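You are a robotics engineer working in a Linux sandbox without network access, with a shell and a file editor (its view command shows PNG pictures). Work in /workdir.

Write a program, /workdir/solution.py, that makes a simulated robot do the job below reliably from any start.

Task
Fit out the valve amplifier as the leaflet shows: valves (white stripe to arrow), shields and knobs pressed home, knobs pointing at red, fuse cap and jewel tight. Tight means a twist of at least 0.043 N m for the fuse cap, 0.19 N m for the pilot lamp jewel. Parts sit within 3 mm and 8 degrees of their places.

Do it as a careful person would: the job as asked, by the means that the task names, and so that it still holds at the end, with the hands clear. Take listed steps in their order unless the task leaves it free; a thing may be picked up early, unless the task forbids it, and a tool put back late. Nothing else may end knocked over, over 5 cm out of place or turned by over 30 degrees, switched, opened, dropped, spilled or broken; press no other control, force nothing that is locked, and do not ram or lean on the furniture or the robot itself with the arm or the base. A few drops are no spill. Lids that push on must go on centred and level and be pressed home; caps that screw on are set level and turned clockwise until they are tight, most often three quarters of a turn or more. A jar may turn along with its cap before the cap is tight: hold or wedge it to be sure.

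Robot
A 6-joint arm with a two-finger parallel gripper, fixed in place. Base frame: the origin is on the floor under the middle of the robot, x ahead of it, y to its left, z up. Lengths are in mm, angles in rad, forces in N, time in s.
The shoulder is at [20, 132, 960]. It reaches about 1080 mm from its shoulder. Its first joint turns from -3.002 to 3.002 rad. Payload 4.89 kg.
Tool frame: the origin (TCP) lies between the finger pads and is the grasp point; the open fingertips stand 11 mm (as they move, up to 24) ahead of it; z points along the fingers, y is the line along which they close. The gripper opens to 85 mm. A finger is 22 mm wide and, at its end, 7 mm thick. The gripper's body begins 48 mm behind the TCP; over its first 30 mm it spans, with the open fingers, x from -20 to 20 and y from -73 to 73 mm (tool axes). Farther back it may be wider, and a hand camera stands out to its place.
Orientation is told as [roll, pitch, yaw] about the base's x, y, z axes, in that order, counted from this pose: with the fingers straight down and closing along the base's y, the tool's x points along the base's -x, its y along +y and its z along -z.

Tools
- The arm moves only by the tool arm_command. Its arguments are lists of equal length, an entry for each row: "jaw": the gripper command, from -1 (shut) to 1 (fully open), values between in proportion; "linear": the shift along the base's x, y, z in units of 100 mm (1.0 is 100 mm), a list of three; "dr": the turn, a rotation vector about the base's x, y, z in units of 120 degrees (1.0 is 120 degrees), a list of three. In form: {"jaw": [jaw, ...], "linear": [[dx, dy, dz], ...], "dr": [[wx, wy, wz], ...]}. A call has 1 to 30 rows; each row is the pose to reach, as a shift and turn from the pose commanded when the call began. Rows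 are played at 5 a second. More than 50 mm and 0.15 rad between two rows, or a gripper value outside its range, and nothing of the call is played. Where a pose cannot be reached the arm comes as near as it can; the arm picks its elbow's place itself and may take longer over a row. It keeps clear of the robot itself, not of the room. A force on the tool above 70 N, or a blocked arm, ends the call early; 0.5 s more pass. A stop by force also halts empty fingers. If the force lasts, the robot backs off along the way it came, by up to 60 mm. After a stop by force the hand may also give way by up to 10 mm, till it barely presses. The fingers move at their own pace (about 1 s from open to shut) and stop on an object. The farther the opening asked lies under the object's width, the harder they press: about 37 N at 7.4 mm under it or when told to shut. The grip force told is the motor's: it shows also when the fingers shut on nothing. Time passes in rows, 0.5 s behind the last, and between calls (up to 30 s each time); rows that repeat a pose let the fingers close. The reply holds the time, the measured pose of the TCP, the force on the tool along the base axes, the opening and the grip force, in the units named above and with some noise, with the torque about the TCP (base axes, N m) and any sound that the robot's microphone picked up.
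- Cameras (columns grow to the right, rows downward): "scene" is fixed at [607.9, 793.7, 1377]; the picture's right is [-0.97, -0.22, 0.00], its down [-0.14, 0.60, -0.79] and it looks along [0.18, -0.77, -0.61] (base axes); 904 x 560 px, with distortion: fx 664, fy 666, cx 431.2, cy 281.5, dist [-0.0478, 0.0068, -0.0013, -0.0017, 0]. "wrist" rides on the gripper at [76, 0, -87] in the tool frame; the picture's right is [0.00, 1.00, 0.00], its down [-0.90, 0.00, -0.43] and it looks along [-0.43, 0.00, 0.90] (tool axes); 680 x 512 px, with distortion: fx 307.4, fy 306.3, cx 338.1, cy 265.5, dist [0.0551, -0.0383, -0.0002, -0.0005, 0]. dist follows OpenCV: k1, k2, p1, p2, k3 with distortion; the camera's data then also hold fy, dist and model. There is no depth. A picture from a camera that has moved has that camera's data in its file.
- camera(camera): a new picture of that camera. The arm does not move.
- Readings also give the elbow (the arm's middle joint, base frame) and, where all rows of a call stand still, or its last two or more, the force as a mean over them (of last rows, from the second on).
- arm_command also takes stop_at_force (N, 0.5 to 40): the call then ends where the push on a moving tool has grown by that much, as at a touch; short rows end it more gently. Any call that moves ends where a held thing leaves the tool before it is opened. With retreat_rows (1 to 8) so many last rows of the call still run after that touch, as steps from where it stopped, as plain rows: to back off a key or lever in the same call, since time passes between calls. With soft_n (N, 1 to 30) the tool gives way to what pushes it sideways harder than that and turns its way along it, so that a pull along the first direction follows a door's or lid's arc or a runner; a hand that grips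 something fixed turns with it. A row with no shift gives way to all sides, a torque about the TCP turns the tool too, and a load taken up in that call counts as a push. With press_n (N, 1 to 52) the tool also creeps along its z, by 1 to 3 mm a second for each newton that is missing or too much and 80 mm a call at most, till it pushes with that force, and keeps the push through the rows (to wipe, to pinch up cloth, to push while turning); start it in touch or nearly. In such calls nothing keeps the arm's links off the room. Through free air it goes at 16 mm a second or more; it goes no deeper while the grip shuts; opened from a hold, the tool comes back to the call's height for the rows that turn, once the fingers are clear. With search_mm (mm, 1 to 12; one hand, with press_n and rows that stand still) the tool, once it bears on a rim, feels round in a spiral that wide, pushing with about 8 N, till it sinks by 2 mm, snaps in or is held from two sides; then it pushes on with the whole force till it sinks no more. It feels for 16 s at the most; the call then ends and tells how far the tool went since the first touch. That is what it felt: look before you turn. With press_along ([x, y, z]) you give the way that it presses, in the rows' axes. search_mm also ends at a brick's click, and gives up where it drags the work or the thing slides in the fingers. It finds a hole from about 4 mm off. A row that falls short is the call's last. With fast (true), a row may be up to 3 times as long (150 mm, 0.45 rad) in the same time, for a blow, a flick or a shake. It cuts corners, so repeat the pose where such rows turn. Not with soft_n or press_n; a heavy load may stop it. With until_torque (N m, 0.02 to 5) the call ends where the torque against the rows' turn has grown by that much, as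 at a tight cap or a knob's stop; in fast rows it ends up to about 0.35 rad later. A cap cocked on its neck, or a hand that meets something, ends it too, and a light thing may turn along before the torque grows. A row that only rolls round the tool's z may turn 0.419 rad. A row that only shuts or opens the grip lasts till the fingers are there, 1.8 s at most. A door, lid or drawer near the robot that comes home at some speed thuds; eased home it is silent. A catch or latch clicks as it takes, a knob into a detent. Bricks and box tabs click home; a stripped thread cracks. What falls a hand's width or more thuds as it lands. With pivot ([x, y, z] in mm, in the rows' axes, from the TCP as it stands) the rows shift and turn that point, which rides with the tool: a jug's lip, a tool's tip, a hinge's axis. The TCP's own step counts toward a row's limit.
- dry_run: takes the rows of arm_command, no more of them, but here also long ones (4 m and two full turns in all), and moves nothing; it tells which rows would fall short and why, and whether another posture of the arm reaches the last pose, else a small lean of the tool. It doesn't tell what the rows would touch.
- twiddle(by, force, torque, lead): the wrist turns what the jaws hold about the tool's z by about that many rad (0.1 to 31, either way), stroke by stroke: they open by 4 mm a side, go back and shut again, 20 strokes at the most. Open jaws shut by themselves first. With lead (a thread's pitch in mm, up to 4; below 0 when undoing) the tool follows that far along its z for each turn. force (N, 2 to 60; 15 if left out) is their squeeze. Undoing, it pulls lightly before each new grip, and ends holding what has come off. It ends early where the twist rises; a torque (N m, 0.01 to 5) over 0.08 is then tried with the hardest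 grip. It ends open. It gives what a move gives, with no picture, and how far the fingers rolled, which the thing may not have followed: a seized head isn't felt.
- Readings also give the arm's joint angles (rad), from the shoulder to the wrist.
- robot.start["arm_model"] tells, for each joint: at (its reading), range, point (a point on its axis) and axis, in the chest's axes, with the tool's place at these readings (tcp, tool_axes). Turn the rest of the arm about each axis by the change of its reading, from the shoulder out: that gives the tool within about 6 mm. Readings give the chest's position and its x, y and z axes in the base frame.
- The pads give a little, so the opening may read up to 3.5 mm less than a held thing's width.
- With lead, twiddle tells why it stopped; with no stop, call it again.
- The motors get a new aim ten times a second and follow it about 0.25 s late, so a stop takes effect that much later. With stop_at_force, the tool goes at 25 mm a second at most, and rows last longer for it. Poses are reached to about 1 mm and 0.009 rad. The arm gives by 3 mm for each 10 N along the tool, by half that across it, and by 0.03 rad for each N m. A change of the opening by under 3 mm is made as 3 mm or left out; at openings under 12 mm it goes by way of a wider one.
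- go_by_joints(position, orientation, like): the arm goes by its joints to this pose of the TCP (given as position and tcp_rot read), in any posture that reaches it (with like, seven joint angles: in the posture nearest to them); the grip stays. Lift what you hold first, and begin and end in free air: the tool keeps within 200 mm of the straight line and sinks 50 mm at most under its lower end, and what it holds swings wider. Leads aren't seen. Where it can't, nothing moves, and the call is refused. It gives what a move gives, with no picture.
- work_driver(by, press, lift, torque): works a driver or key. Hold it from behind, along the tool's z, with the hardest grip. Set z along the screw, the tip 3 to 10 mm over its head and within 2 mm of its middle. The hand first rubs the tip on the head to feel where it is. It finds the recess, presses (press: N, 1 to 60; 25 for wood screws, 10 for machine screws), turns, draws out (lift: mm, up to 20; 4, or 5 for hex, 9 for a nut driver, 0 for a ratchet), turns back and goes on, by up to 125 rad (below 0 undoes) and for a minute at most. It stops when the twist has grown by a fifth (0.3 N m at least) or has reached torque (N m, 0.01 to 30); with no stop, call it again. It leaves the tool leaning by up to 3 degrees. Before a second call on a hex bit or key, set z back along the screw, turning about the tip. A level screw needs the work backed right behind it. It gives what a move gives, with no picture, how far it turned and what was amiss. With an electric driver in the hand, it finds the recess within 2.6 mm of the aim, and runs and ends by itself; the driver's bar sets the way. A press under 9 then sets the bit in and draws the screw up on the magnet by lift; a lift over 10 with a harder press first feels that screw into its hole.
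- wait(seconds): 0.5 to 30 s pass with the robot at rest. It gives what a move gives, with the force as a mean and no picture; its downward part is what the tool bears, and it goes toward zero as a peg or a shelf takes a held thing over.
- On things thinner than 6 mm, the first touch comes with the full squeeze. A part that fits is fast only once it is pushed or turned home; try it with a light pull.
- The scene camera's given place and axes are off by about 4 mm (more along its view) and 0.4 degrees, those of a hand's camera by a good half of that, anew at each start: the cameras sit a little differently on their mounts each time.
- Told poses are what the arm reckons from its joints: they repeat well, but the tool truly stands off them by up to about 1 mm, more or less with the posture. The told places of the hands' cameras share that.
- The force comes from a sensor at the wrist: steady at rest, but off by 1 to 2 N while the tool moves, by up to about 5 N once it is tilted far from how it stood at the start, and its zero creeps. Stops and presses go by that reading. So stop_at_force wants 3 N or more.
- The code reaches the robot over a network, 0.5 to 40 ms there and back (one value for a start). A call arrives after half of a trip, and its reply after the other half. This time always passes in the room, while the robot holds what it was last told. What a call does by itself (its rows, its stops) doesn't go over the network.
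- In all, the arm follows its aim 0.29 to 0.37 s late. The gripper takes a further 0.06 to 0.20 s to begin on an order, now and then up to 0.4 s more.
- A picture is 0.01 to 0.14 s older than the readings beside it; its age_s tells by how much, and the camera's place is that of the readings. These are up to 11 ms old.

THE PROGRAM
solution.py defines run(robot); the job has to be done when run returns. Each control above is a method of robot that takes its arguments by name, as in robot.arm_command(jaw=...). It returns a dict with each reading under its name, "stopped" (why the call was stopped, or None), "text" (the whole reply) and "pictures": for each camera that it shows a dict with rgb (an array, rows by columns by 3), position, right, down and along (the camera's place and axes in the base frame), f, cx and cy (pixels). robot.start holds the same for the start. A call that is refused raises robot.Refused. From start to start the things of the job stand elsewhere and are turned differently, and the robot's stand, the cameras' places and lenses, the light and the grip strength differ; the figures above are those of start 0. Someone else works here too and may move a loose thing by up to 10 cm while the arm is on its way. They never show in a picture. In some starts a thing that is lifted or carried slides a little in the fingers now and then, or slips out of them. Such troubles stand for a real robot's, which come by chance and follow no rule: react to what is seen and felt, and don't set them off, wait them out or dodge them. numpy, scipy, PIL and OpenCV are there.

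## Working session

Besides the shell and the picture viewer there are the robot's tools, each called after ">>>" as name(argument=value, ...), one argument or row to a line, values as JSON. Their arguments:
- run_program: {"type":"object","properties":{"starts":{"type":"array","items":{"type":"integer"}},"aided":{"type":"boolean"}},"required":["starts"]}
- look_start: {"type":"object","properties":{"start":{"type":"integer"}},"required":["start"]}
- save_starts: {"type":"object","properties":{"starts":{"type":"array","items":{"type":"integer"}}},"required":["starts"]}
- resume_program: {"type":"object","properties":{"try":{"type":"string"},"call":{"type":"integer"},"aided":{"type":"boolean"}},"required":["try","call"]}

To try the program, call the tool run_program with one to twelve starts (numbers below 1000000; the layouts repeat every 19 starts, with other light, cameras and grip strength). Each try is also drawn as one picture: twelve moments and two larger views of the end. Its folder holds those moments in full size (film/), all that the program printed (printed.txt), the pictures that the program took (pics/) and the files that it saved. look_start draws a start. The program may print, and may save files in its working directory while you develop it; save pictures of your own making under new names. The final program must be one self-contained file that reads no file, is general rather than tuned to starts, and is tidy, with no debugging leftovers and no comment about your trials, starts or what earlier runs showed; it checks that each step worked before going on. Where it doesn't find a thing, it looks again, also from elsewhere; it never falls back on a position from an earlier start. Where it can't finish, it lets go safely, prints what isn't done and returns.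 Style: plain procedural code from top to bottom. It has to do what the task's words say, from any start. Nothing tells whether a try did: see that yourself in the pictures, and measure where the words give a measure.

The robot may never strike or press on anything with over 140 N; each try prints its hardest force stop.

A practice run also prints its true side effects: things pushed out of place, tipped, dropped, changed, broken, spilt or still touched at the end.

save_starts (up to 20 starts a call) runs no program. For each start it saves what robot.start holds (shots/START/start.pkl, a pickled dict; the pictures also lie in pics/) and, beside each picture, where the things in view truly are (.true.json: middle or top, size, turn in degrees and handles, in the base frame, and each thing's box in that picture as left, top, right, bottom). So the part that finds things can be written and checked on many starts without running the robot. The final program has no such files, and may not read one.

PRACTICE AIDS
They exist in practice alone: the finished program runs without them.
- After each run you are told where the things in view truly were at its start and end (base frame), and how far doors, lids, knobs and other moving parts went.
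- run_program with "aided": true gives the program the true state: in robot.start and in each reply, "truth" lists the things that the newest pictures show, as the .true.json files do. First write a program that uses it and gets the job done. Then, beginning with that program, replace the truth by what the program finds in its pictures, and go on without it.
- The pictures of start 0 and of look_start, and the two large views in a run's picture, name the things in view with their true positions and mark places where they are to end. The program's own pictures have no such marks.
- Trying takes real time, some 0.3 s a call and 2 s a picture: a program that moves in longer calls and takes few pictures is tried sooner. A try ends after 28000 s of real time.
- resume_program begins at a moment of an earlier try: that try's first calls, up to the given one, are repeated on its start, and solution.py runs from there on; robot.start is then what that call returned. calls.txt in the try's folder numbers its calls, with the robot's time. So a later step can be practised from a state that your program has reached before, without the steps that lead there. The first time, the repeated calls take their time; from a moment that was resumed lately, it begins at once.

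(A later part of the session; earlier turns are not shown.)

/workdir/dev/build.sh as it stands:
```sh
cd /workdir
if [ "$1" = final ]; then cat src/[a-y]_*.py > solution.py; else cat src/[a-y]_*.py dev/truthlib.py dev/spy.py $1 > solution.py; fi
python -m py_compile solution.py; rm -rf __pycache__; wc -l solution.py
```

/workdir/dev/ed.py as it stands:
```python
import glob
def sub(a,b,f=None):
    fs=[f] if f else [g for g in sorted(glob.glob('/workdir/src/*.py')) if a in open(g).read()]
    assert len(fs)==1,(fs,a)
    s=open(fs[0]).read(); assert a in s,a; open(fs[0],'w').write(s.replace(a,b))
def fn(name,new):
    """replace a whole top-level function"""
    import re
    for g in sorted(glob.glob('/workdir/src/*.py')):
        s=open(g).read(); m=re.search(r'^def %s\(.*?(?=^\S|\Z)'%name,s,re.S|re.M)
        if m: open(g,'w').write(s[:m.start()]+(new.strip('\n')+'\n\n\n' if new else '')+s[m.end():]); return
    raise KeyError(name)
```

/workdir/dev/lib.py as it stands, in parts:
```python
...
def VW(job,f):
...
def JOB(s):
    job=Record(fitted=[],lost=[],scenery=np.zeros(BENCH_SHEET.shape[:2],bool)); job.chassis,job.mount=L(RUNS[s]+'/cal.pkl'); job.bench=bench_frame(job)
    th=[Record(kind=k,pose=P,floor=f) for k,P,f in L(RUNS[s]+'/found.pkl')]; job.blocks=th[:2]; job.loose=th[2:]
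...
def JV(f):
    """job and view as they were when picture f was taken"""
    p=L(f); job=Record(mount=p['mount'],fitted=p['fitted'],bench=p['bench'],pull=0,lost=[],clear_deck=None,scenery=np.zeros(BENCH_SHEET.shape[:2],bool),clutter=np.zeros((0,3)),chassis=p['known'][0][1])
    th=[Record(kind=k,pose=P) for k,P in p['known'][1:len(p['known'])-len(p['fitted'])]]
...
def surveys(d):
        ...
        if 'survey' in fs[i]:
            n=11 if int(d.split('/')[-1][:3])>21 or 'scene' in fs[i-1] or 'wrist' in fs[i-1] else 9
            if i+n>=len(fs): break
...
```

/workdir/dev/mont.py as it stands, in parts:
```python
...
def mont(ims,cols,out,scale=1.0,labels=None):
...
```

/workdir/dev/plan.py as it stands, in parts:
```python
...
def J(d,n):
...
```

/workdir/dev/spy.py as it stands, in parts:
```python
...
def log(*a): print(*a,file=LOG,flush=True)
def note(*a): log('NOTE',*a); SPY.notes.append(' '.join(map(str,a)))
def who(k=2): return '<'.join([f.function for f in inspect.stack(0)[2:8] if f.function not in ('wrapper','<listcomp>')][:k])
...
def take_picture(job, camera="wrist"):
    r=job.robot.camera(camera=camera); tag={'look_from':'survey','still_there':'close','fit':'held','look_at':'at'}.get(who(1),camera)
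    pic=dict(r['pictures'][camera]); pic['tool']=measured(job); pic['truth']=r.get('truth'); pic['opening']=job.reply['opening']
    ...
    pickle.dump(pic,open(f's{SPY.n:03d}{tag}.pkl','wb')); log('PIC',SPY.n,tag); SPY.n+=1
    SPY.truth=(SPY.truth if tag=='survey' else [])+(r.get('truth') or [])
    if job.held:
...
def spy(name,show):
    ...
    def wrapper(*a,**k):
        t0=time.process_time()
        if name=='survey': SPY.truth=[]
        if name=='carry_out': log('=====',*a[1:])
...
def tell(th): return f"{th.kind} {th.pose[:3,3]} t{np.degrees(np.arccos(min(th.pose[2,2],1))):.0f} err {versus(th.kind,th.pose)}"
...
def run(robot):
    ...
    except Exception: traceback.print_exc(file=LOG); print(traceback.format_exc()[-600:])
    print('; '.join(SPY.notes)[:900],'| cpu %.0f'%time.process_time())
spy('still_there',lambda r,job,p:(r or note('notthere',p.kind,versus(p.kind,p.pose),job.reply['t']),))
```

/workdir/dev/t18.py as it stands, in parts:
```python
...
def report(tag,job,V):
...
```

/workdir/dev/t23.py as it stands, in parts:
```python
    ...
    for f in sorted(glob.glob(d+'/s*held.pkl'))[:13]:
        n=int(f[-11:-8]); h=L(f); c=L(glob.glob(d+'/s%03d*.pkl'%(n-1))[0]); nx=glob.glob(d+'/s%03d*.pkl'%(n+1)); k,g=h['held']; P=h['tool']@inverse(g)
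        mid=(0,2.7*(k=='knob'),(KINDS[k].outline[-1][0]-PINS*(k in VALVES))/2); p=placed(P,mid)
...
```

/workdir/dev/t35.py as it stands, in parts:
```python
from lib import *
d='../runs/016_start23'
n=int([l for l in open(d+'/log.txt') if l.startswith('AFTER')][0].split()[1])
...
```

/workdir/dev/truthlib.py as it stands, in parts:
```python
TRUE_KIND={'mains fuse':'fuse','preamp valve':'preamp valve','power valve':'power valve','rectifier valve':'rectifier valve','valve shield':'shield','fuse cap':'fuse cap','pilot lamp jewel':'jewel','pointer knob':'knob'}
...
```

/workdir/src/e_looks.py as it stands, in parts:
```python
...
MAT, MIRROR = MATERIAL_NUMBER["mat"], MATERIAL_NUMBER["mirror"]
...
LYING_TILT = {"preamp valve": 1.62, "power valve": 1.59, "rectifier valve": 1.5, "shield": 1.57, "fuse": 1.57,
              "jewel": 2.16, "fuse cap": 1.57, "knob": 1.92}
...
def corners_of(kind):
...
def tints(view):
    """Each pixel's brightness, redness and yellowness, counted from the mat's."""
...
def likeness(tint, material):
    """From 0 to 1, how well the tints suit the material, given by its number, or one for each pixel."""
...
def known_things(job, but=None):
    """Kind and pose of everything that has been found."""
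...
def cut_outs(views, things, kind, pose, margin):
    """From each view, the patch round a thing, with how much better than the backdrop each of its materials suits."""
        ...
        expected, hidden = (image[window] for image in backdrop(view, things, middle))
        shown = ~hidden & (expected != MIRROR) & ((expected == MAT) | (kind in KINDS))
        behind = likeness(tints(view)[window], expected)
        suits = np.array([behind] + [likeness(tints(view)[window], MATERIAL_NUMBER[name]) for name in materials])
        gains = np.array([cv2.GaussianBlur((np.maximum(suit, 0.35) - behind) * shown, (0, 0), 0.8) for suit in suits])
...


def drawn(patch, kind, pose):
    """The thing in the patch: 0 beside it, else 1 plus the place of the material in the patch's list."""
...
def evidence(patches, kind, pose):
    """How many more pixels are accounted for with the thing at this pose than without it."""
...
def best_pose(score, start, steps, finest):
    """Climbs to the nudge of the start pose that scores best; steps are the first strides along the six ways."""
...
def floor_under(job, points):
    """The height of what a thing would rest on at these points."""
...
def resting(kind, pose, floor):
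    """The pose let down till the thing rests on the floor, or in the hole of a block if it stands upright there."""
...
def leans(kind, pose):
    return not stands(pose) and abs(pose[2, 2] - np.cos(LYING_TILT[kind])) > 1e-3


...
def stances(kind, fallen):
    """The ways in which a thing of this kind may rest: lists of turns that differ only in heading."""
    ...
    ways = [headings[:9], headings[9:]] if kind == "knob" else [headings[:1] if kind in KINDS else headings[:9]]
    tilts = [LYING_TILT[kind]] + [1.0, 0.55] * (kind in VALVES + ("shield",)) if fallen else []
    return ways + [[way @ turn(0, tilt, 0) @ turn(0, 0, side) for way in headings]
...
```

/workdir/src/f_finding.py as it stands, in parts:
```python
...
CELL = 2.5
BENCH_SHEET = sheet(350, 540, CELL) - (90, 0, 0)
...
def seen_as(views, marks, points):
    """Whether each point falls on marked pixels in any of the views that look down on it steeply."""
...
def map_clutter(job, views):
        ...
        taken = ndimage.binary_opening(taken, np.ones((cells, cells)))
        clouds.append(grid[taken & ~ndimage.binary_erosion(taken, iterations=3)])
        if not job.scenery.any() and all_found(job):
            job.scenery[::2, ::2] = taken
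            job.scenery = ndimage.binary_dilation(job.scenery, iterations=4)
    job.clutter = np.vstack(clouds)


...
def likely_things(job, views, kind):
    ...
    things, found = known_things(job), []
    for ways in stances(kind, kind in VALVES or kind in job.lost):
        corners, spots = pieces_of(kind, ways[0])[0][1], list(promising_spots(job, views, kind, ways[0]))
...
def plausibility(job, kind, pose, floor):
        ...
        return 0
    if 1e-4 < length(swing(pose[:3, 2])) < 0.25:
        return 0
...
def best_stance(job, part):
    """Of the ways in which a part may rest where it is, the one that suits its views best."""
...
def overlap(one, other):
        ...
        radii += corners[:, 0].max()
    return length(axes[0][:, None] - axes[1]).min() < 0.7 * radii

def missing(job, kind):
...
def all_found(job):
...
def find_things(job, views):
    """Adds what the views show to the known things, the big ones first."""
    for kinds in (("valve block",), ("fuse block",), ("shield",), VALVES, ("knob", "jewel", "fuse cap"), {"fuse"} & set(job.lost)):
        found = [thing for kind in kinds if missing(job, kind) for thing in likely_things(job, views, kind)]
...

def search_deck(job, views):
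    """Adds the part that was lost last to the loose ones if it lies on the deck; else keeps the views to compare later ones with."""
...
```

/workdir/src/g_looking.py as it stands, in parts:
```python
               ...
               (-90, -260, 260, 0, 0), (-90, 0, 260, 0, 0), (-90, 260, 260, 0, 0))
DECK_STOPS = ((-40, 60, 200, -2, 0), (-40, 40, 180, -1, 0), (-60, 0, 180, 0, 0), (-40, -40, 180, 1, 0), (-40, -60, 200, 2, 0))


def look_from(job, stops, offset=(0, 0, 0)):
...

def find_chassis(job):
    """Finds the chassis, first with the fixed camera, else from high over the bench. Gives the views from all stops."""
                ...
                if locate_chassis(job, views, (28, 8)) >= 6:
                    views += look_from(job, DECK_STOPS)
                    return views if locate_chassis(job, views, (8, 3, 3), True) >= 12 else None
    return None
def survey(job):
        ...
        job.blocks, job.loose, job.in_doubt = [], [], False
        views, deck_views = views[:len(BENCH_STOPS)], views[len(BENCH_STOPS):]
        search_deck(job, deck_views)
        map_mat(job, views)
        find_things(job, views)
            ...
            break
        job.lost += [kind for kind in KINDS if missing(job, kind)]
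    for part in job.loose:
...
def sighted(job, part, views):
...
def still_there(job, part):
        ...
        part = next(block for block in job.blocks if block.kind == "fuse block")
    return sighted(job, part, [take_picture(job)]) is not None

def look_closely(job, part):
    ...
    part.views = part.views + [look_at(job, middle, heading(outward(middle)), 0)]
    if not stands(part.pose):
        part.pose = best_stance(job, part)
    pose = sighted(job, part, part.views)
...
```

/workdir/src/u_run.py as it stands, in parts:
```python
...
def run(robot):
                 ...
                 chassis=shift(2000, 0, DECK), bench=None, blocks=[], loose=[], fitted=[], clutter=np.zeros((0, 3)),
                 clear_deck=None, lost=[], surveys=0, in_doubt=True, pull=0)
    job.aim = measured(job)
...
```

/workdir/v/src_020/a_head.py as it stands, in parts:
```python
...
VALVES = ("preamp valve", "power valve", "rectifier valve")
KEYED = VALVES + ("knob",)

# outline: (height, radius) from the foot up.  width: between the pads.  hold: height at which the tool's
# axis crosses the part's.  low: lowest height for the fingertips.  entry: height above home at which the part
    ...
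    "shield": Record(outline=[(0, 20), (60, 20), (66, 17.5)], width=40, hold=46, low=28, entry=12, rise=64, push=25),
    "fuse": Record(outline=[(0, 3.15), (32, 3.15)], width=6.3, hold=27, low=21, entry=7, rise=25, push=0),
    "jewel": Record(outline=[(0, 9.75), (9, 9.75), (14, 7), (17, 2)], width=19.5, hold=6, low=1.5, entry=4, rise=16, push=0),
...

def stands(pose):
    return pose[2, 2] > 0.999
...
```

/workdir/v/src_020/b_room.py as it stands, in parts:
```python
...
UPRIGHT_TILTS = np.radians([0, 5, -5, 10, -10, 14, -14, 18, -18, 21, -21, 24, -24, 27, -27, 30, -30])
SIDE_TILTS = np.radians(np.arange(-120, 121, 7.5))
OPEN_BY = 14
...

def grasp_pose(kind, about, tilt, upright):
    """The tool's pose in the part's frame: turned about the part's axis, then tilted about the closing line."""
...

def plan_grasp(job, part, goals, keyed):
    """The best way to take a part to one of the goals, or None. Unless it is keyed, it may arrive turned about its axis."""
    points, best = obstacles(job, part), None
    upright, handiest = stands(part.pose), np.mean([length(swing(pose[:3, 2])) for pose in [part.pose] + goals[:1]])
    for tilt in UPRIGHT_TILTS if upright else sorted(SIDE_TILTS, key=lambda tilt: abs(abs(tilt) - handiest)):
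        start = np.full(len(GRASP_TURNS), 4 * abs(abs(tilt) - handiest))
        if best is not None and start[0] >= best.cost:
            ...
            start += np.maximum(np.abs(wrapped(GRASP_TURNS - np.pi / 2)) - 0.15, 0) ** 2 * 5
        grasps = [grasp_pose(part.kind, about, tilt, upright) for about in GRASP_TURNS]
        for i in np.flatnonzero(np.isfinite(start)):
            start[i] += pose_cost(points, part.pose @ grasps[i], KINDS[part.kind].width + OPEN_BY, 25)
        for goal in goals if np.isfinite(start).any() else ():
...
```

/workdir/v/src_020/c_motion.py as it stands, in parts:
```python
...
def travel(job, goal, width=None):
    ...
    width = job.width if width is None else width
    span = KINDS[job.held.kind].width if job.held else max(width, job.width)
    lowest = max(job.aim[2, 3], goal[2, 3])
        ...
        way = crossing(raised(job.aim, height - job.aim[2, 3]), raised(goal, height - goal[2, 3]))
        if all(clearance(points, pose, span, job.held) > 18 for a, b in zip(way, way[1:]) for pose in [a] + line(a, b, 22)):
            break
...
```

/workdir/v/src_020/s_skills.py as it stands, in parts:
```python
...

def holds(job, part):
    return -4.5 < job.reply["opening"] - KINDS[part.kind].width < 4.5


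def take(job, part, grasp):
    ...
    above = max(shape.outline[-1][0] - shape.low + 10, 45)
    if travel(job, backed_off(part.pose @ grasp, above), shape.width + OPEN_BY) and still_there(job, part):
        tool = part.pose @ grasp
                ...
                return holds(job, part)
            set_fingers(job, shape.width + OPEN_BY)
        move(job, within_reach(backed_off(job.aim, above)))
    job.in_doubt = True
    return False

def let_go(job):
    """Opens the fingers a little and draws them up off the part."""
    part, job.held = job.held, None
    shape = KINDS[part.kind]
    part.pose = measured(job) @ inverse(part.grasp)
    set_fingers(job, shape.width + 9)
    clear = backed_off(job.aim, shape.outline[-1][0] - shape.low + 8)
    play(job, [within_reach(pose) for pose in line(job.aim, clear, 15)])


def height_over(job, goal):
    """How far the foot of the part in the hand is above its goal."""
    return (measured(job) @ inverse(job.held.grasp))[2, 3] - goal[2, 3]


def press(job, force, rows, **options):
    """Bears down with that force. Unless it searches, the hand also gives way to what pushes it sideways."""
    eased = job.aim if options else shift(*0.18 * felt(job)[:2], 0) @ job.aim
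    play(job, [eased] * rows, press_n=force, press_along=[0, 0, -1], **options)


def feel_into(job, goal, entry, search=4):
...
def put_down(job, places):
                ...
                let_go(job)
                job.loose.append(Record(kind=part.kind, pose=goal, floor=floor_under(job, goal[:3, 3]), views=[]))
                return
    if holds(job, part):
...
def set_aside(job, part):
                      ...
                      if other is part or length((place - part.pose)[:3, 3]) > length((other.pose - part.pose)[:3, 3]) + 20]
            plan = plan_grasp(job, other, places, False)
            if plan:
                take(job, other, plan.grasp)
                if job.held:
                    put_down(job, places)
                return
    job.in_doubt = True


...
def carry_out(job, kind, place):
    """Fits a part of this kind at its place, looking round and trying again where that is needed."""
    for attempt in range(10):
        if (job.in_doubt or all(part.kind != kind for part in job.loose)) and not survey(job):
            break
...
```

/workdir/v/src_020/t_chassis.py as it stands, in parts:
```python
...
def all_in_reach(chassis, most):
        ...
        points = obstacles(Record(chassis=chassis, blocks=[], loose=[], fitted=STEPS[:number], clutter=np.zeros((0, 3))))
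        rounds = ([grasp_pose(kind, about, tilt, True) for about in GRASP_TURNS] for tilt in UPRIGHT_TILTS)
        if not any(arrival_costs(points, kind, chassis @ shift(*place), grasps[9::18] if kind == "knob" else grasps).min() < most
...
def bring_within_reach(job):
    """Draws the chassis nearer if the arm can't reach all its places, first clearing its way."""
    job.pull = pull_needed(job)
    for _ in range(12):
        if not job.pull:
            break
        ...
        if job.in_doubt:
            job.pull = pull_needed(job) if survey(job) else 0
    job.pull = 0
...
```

View /workdir/v/a.png

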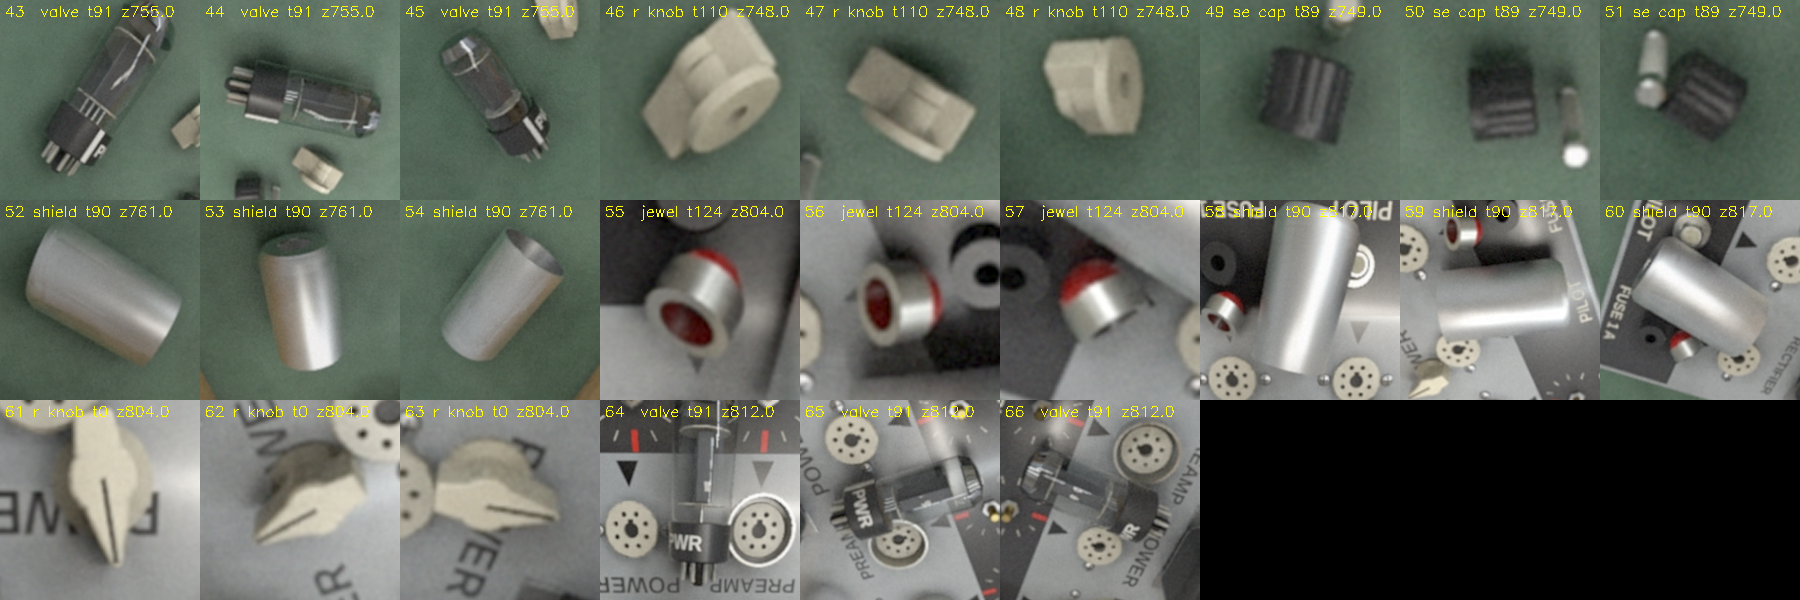

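```bash
cd /workdir/dev && cat > e7.py <<'E'
from ed import *
# --- grasps for lying parts
sub('width=6.3, hold=27, low=21','width=6.3, hold=20, low=21')
fn('grasp_pose','''
def grasp_pose(kind, about, tilt):
    """The tool's pose in a standing part's frame: turned about the part's axis, then tilted about the closing line."""
    shape = KINDS[kind]
    if kind == "rectifier valve":
        about = (np.floor(about / FACET) + 0.5) * FACET
    depth = (shape.hold - shape.low - 11 * abs(np.sin(tilt))) / np.cos(tilt)
    return (shift(0, 0, shape.hold) @ turn(0, 0, about) @ turn(0, tilt, 0) @ FINGERS_DOWN
            @ shift(0, 0, depth - fingertip(shape.width)))


def side_grasp_pose(part, about, tilt, slide):
    """The same for a fallen part, slid along its axis and raised till the fingertips are off the floor."""
    hold, depth = KINDS[part.kind].hold + slide, 2 if part.kind in SMALL else 6
    lean = np.copysign(tilt_of(part.pose), tilt)
    sag = depth * np.cos(tilt - lean) + 11 * abs(np.sin(tilt - lean))
    lift = max(part.floor + 1.2 + sag - placed(part.pose, (0, 0, hold))[2], 0)
    return (shift(0, 0, hold) @ turn(0, 0, about) @ turn(0, lean, 0) @ shift(0, 0, lift) @ turn(0, tilt - lean, 0)
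            @ FINGERS_DOWN @ shift(0, 0, depth - fingertip(span(part))))


def span(part):
    """How wide the part is between the pads."""
    return 28 if part.kind == "knob" and not stands(part.pose) else KINDS[part.kind].width
''')
sub('KEYED = VALVES + ("knob",)\n','KEYED = VALVES + ("knob",)\nSMALL = ("fuse", "fuse cap", "jewel", "knob")\n')
sub('''def stands(pose):''','''def tilt_of(pose):
    return np.arccos(np.clip(pose[2, 2], -1, 1))


def stands(pose):''')
sub('grasp_pose(kind, about, tilt, True)','grasp_pose(kind, about, tilt)')
sub('def plan_grasp(job, part, goals, keyed):','def plan_grasp(job, part, goals, keyed, slide=0):')
sub('np.mean([length(swing(pose[:3, 2])) for pose in [part.pose] + goals[:1]])','np.mean([tilt_of(pose) for pose in [part.pose] + goals[:1]])')
sub('grasps = [grasp_pose(part.kind, about, tilt, upright) for about in GRASP_TURNS]',
    'grasps = [grasp_pose(part.kind, about, tilt) if upright else side_grasp_pose(part, about, tilt, slide) for about in GRASP_TURNS]')
sub('KINDS[part.kind].width + OPEN_BY, 25)','span(part) + OPEN_BY, 25)')
sub('SIDE_TILTS = np.radians(np.arange(-120, 121, 7.5))','SIDE_TILTS = np.radians(np.arange(-150, 151, 7.5))')
sub('if 1e-4 < length(swing(pose[:3, 2])) < 0.25:','if 1e-4 < tilt_of(pose) < 0.25:')
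sub('''    span = KINDS[job.held.kind].width if job.held else max(width, job.width)''','''    widest = span(job.held) if job.held else max(width, job.width)''')
sub('clearance(points, pose, span, job.held)','clearance(points, pose, widest, job.held)')

# --- looks
sub('''        shown = ~hidden & (expected != MIRROR) & ((expected == MAT) | (kind in KINDS))
        behind = likeness(tints(view)[window], expected)
''','''        if hasattr(view, "change"):
            shown, behind = ~hidden, 1 - view.change[window]
        else:
            shown = ~hidden & (expected != MIRROR) & ((expected == MAT) | (kind in KINDS))
            behind = likeness(tints(view)[window], expected)
''')
sub('''    return not stands(pose) and abs(pose[2, 2] - np.cos(LYING_TILT[kind])) > 1e-3''',
    '''    return kind not in SMALL and not stands(pose) and abs(tilt_of(pose) - LYING_TILT[kind]) > 1e-3''')
sub('''    tilts = [LYING_TILT[kind]] + [1.0, 0.55] * (kind in VALVES + ("shield",)) if fallen else []''',
    '''    tilts = [LYING_TILT[kind]] + [1.0, 0.55] * (kind not in SMALL) + [3.1] * (kind == "knob") if fallen else []''')
fn('changed','''
def note_change(old, new):
    """Notes at each pixel, from 0 to 1, how clearly the deck differs from an older view from the same place."""
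    earlier = cv2.warpPerspective(old.rgb, new.deck @ inverse(old.deck), old.hidden.shape[::-1], borderMode=cv2.BORDER_REPLICATE)
    ratio = np.log((cv2.GaussianBlur(new.rgb, (0, 0), 1.2) + 10) / (cv2.GaussianBlur(earlier, (0, 0), 1.2) + 10))
    change = np.clip(np.abs(ratio - np.median(ratio[~new.hidden], axis=0)).max(-1) * 5 - 0.8, 0, 1)
    new.change = ndimage.grey_closing(ndimage.grey_opening(change, 3), 5)
''')
fn('search_deck','''
def fallen_on_deck(job, views, kind):
    """The part of this kind that has come to rest on the deck since it was seen clear, or None."""
    for old, new in zip(job.clear_deck, views):
        note_change(old, new)
    things, middle, found = known_things(job), shift(*corners_of(kind).mean(0)), []

    def settled(centred):
        pose = centred @ inverse(middle)
        return pose if kind == "fuse" and stands(pose) else max(pose, resting(kind, pose, DECK), key=lambda pose: pose[2, 3])

    for ways in stances(kind, True):
        for extra in (0, 20, 55):
            grid = placed(job.chassis, sheet(185, 100, CELL)) + UP * ((resting(kind, ways[0], 0) @ middle)[2, 3] + extra)
            values, in_sight = np.swapaxes([sampled(view, view.change, grid) for view in views], 0, 1)
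            votes = ndimage.gaussian_filter(((values * in_sight).sum(0) / (in_sight.sum(0) + 1)) ** 2, KINDS[kind].width / 3 / CELL)
            spot = shift(*grid.reshape(-1, 3)[np.argmax(votes)])
            patches = cut_outs(views, things, kind, settled(spot), 20 if kind in SMALL else 55)

            def score(centred):
                return evidence(patches, kind, settled(centred))

            tip = 0 if stands(ways[0]) else 0.15
            pose = settled(best_pose(score, max((spot @ way for way in ways), key=score), (5, 5, 5, tip, tip, 0.15), 0.1))
            area = sum(np.count_nonzero(drawn(patch, kind, pose) * patch.shown) for patch in patches)
            found.append(Record(kind=kind, pose=pose, floor=DECK, evidence=evidence(patches, kind, pose), area=area))
    found = [part for part in found if floor_under(job, (part.pose @ middle)[:3, 3]) == DECK and part.evidence > 0.15 * part.area + 20]
    return max(found, key=lambda part: part.evidence, default=None)
''')
sub('kind in VALVES or kind in job.lost','kind in job.upset')
sub('{"fuse"} & set(job.lost)','{"fuse"} & job.upset')
sub('''        views, deck_views = views[:len(BENCH_STOPS)], views[len(BENCH_STOPS):]
        search_deck(job, deck_views)
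''','''        views = views[:len(BENCH_STOPS)]
''')
sub('job.lost += [kind for kind in KINDS if missing(job, kind)]','job.upset |= {kind for kind in KINDS if missing(job, kind)}')
sub('''            views += look_from(job, DECK_STOPS)
            if locate''','''            views += look_from(job, DECK_STOPS[1:4])
            if locate''')
sub('''(-40, -60, 200, 2, 0))
''','''(-40, -60, 200, 2, 0))
WATCH_STOPS = ((10, 50, 235, -2, 0), (-15, 100, 245, 0, 0), (-15, -100, 245, 0, 0), (10, -50, 235, 2, 0))
''')
sub('''def find_chassis(job):''','''def watch_deck(job):
    """Views of the whole deck, always from the same places over it."""
    views = look_from(job, WATCH_STOPS, placed(inverse(job.bench), job.chassis[:3, 3]) * (1, 1, 0))
    for view in views:
        view.deck = view.matrix @ job.chassis[:, [0, 1, 3]]
    return views


def find_chassis(job):''')
sub('''    if not stands(part.pose):
        part.pose = best_stance(job, part)''','''    if not stands(part.pose) or part.kind in job.upset & set(SMALL) and part.floor == BENCH:
        if part.kind not in VALVES:
            part.views[-1:-1] = [look_at(job, middle, heading(outward(middle)) + side, 80) for side in (1, -1)]
        part.pose = best_stance(job, part)''')
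sub('''    return sighted(job, part, [take_picture(job)]) is not None''','''    return part.floor == DECK or sighted(job, part, [take_picture(job)]) is not None''')

# --- skills
fn('holds','''
def holds(job, part):
    return job.reply["opening"] > 1.8 and abs(job.reply["opening"] - span(part)) < (4.5 if stands(part.pose) and part.floor < DECK else 17)
''')
sub('above), shape.width + OPEN_BY) and still_there','above), span(part) + OPEN_BY) and still_there')
sub('''            set_fingers(job, shape.width + OPEN_BY)
        move(job, within_reach(backed_off(job.aim, above)))
''','''            set_fingers(job, span(part) + OPEN_BY)
        move(job, within_reach(backed_off(job.aim, above)))
        job.upset.add(part.kind)
''')
sub('''    part.pose = measured(job) @ inverse(part.grasp)
    set_fingers(job, shape.width + 9)''','''    set_fingers(job, max(shape.width, job.reply["opening"]) + 9)''')
sub('''                job.loose.append(Record(kind=part.kind, pose=goal, floor=floor_under(job, goal[:3, 3]), views=[]))
                return''','''                floor = floor_under(job, goal[:3, 3])
                job.loose.append(Record(kind=part.kind, pose=resting(part.kind, goal, floor), floor=floor, views=[]))
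                return''')
sub('''    let_go(job)
    job.in_doubt = True


def set_aside''','''    let_go(job)
    job.in_doubt, job.dropped = True, part.kind
    job.upset.add(part.kind)


def relocate(job, part, places):
    """Takes a part to one of the places. Tells whether there is a way to try it."""
    if places and stands(places[0]) and 1.7 < tilt_of(part.pose) < 2.3:
        hold = shift(0, 0, KINDS[part.kind].hold)
        part.pose = nudged(part.pose @ hold, np.r_[0, 0, 0, unit(swing(part.pose[:3, 2])) * (1.7 - tilt_of(part.pose))]) @ inverse(hold)
        places = [raised(place, 4) for place in places]
    anywhere = places and not stands(places[0]) and part.kind not in SMALL
    plans = [plan_grasp(job, part, places, False, slide) for slide in ((0, -12, 12, -24, -32) if anywhere else (0,))]
    if any(plans):
        take(job, part, min(filter(None, plans), key=lambda plan: plan.cost).grasp)
        if job.held:
            put_down(job, places)
    return any(plans)


def set_aside''')
sub('start = np.full(len(GRASP_TURNS), 4 * abs(abs(tilt) - handiest))','start = np.full(len(GRASP_TURNS), 4 * abs(abs(tilt) - handiest) + abs(slide) / 30)')
sub('''            plan = plan_grasp(job, other, places, False)
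            if plan:
                take(job, other, plan.grasp)
                if job.held:
                    put_down(job, places)
                return
    job.in_doubt = True
''','''            if relocate(job, other, places):
                return
    job.in_doubt = True


def take_stock(job):
    """Lays a part that has dropped on the deck back on the mat, and looks over everything again."""
    for _ in range(5):
        part = job.dropped and fallen_on_deck(job, watch_deck(job), job.dropped)
        if not part:
            job.dropped = None
            break
        relocate(job, part, resting_places(job, part, not stands(part.pose)))
    return survey(job)
''')
sub('''all(part.kind != kind for part in job.loose)) and not survey(job):''','''all(part.kind != kind for part in job.loose)) and not take_stock(job):''')
sub('''    for attempt in range(10):''','''    job.clear_deck = watch_deck(job)
    for attempt in range(12):''')
sub('job.pull = pull_needed(job) if survey(job) else 0','job.pull = pull_needed(job) if take_stock(job) else 0')
sub('''    job.pull = pull_needed(job)
    for _''','''    job.pull = pull_needed(job)
    job.clear_deck = job.pull and watch_deck(job)
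    for _''')
sub('clear_deck=None, lost=[],','clear_deck=None, dropped=None, upset=set(VALVES),')
sub("lost=[],scenery","upset=set(VALVES),scenery",'/workdir/dev/lib.py')
sub("lost=[],clear_deck","upset=set(VALVES),clear_deck",'/workdir/dev/lib.py')
sub("n=11 if int(d.split('/')[-1][:3])>21 or 'scene'","n=11 if 'scene'",'/workdir/dev/lib.py')
sub("""tag={'look_from':'survey',""","""tag='watch' if 'watch' in who(2) else {'look_from':'survey',""",'/workdir/dev/spy.py')
open('/workdir/dev/spy.py','a').write("""spy('fallen_on_deck',lambda r,job,V,k:note('deck',r and (tell(r),round(r.evidence/r.area,2))))
spy('relocate',lambda r,job,p,pl:(r,len(pl),r or p.floor<DECK or note('NOGRASP')))
""")
sub("SPY.truth if tag=='survey' else []","SPY.truth if tag in ('survey','watch') else []",'/workdir/dev/spy.py')
sub("if name=='survey': SPY.truth=[]","if name in ('survey','watch_deck'): SPY.truth=[]",'/workdir/dev/spy.py')
open('/workdir/dev/spy.py','a').write("spy('watch_deck',lambda r,job:'')\n")
E
python e7.py && grep -n 'lost' ../src/*.py; cat > t36.py <<'E'
from t18 import *
d='../runs/016_start23'
fs=[glob.glob(d+'/s%03d*.pkl'%k)[0] for k in range(34,40)]
job,_=JV(fs[0]); job.upset=set(KINDS); V=[VW(job,f) for f in fs]
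report('drop',job,V)
print({(t['name'],tuple(t['centre']),t['tilt']) for v in V for t in v.truth if t['name'] in TRUE_KIND})
for p in job.loose: print(p.kind,p.pose[:3,3],np.degrees(tilt_of(p.pose)).round(),getattr(p,'trust',0))
E
export OMP_NUM_THREADS=1; python t36.py
```

```text
drop 29s ['power valve', 'jewel'] shid 0.76[4.8,-0.1] t89/90 | shid 0.63[-29.3,15.5] t0/90 | powe 0.72[2.7,-1.1] t91/91 | knob 0.76[-2.3,2.1] t0/110 | fusp 0.66 t89/89 | knob 0.28[158.3,374.6] | fuse 0.67[-141.2,721.1] t89/0
{('pointer knob', (605.0, 298.0, 748.0), 0), ('power valve', (708.0, -161.0, 755.0), 91), ('rectifier valve', (662.0, 320.0, 797.0), 0), ('preamp valve', (662.0, 200.0, 781.0), 0), ('pilot lamp jewel', (779.0, 92.0, 804.0), 124), ('pointer knob', (717.0, -108.0, 748.0), 110), ('preamp valve', (662.0, 380.0, 781.0), 0), ('mains fuse', (748.0, -97.0, 756.0), 0), ('power valve', (793.0, 270.0, 812.0), 91), ('valve shield', (918.0, -66.0, 761.0), 90), ('fuse cap', (763.0, -103.0, 749.0), 89), ('valve shield', (771.0, 132.0, 817.0), 90), ('pointer knob', (840.0, 182.0, 804.0), 0)}
shield [911.44 -96.8  760.  ] 90.0 0.7578003111053478
shield [886.93 -49.71 740.  ] 0.0 0.6272729550531012
power valve [ 733.93 -177.    756.09] 91.0 0.7226515437728027
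preamp valve [661.19 201.03 760.  ] 0.0 0.7019195158090625
rectifier valve [661.45 320.93 760.  ] 0.0 0.6338903924058675
preamp valve [660.92 380.93 760.  ] 0.0 0.5356830210113728
knob [604.   295.94 740.  ] 0.0 0.889655717815432
knob [ 715.48 -105.89  740.  ] 0.0 0.7567877427027964
fuse cap [ 768.13 -103.36  749.5 ] 90.0 0.6575759586251059
knob [764.21 673.1  740.  ] 0.0 0.2833365675392427
fuse [620.57 621.02 743.15] 90.0 0.6731846186871921
```

```bash
cd /workdir/dev && cat > e8.py <<'E'
from ed import *
sub("return length(axes[0][:, None] - axes[1]).min() < 0.7 * radii",
    'return length(axes[0][:, None] - axes[1]).min() < radii * (0.95 if one.kind == other.kind == "shield" else 0.7)')
sub('''        clouds.append(grid[taken & ~ndimage.binary_erosion(taken, iterations=3)])
        if not job.scenery.any() and all_found(job):
            job.scenery[::2, ::2] = taken
            job.scenery = ndimage.binary_dilation(job.scenery, iterations=4)
    job.clutter = np.vstack(clouds)
''','''        clouds.append(grid[taken & ~ndimage.binary_erosion(taken, iterations=3)])
    job.clutter = np.vstack(clouds)
    if not job.scenery.any() and all_found(job):
        grid, odd = placed(raised(job.bench, 4), BENCH_SHEET), [ndimage.binary_dilation(~mark, iterations=4) for mark in plain]
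        job.scenery = ndimage.binary_dilation(seen_as(views, odd, grid) & ~seen_as(views, [~mark for mark in odd], grid), iterations=4)
''')
E
python e8.py; cat > t37.py <<'E'
from plan import *
ims=[];lab=[]
for d in sorted(glob.glob('../runs/020_*'))[int(sys.argv[1])::2]:
    job=J(d.split('/')[-1],0); im=np.dstack([job.scenery*0,job.mat*90,job.scenery*255]).astype(np.uint8)
    q=np.int32((placed(inverse(job.bench),obstacles(job)[len(job.clutter):])-BENCH_SHEET[0,0])/CELL); im[q[:,1],q[:,0]]=255
    cv2.imwrite('/tmp/sc_%s.png'%d[-2:],im.transpose(1,0,2)[::-1,::-1])
E
export OMP_NUM_THREADS=1; python t37.py 0 & python t37.py 1; wait; python -c "
from lib import *
F=sorted(glob.glob('/tmp/sc_*.png')); mont([cv2.imread(f) for f in F],4,'../v/a.png',1,[f[-6:-4] for f in F])"
cat > drop.py <<'E'

# ---- dev: let parts fall on purpose
CHANCE={'preamp valve':.6,'power valve':1,'rectifier valve':.6,'shield':.4,'fuse':.0,'fuse cap':.0,'jewel':.0,'knob':.4}
DROP=Record(rng=None,seen=set(),now=False)
_carry=carry
def carry(job,goal):
    if DROP.rng is None: DROP.rng=np.random.default_rng(int(abs(job.robot.start['pictures']['scene']['f'])*100))
    if who(1)=='fit' and len(job.fitted) not in DROP.seen:
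        DROP.seen.add(len(job.fitted)); DROP.now=DROP.rng.random()<CHANCE[job.held.kind]
    return _carry(job,goal)
_play2=play
def wrapper(job,poses,widths=None,**o):
    if not DROP.now: return _play2(job,poses,widths,**o)
    DROP.now=False; over=np.array([floor_under(job,(p@inverse(job.held.grasp))[:3,3])==DECK for p in poses]); w=np.where(over,.7/max(over.sum(),1),.3/max((~over).sum(),1))
    k=max(DROP.rng.choice(len(poses),p=w/w.sum())-1,0); poses=poses[:k+4]; kind=job.held.kind
    _play2(job,poses,[0]*k+[span(job.held)+14]*(len(poses)-k)); _play2(job,[job.aim],[span(job.held)+14]); _play2(job,line(job.aim,within_reach(raised(job.aim,25)))); _play2(job,[job.aim],[0])
    note('DROP',kind,job.reply['t']); return False
play=wrapper
E
cd .. && sed -i "s/print('; '.join(SPY.notes)\[:900\]/print('; '.join(SPY.notes)[:1500]/" dev/spy.py && sh dev/build.sh dev/drop.py
```

```text
1656 solution.py
```

View /workdir/v/a.png

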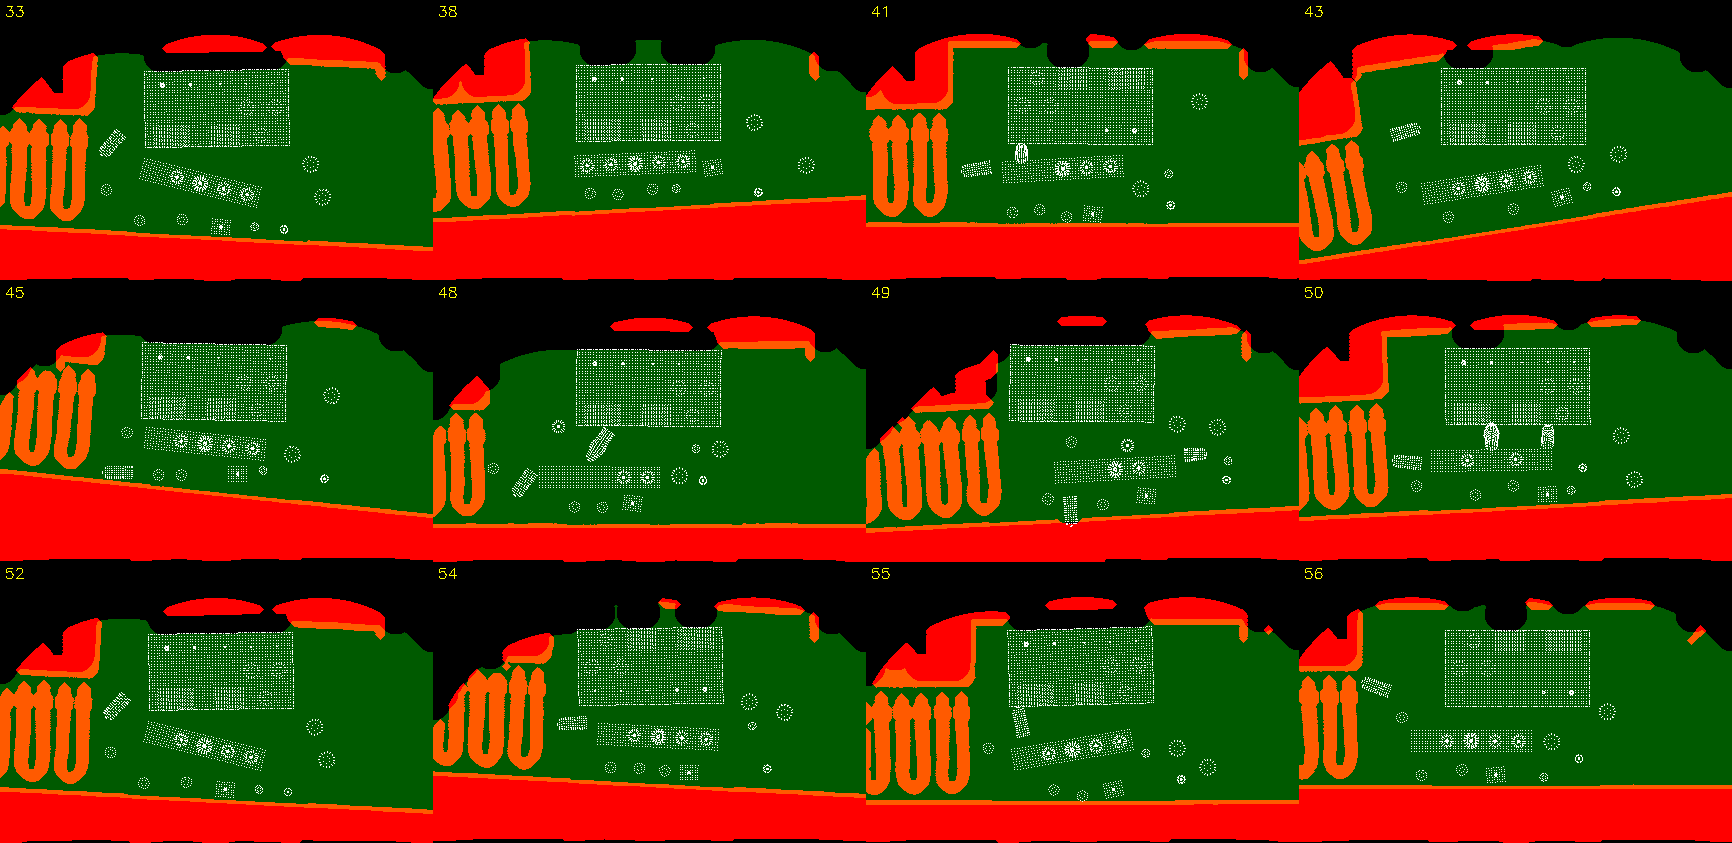

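```bash
cd /workdir/dev && python - <<'E'
from ed import *
sub('''        job.scenery = ndimage.binary_dilation(seen_as(views, odd, grid) & ~seen_as(views, [~mark for mark in odd], grid), iterations=4)
''','''        covered = seen_as(views, odd, grid) & ~seen_as(views, [~mark for mark in odd], grid)
        job.scenery = ndimage.binary_dilation(covered & ndimage.binary_erosion(job.mat, iterations=4), iterations=3)
''')
E
cd .. && sh dev/build.sh dev/drop.py
```

```text
1657 solution.py
```

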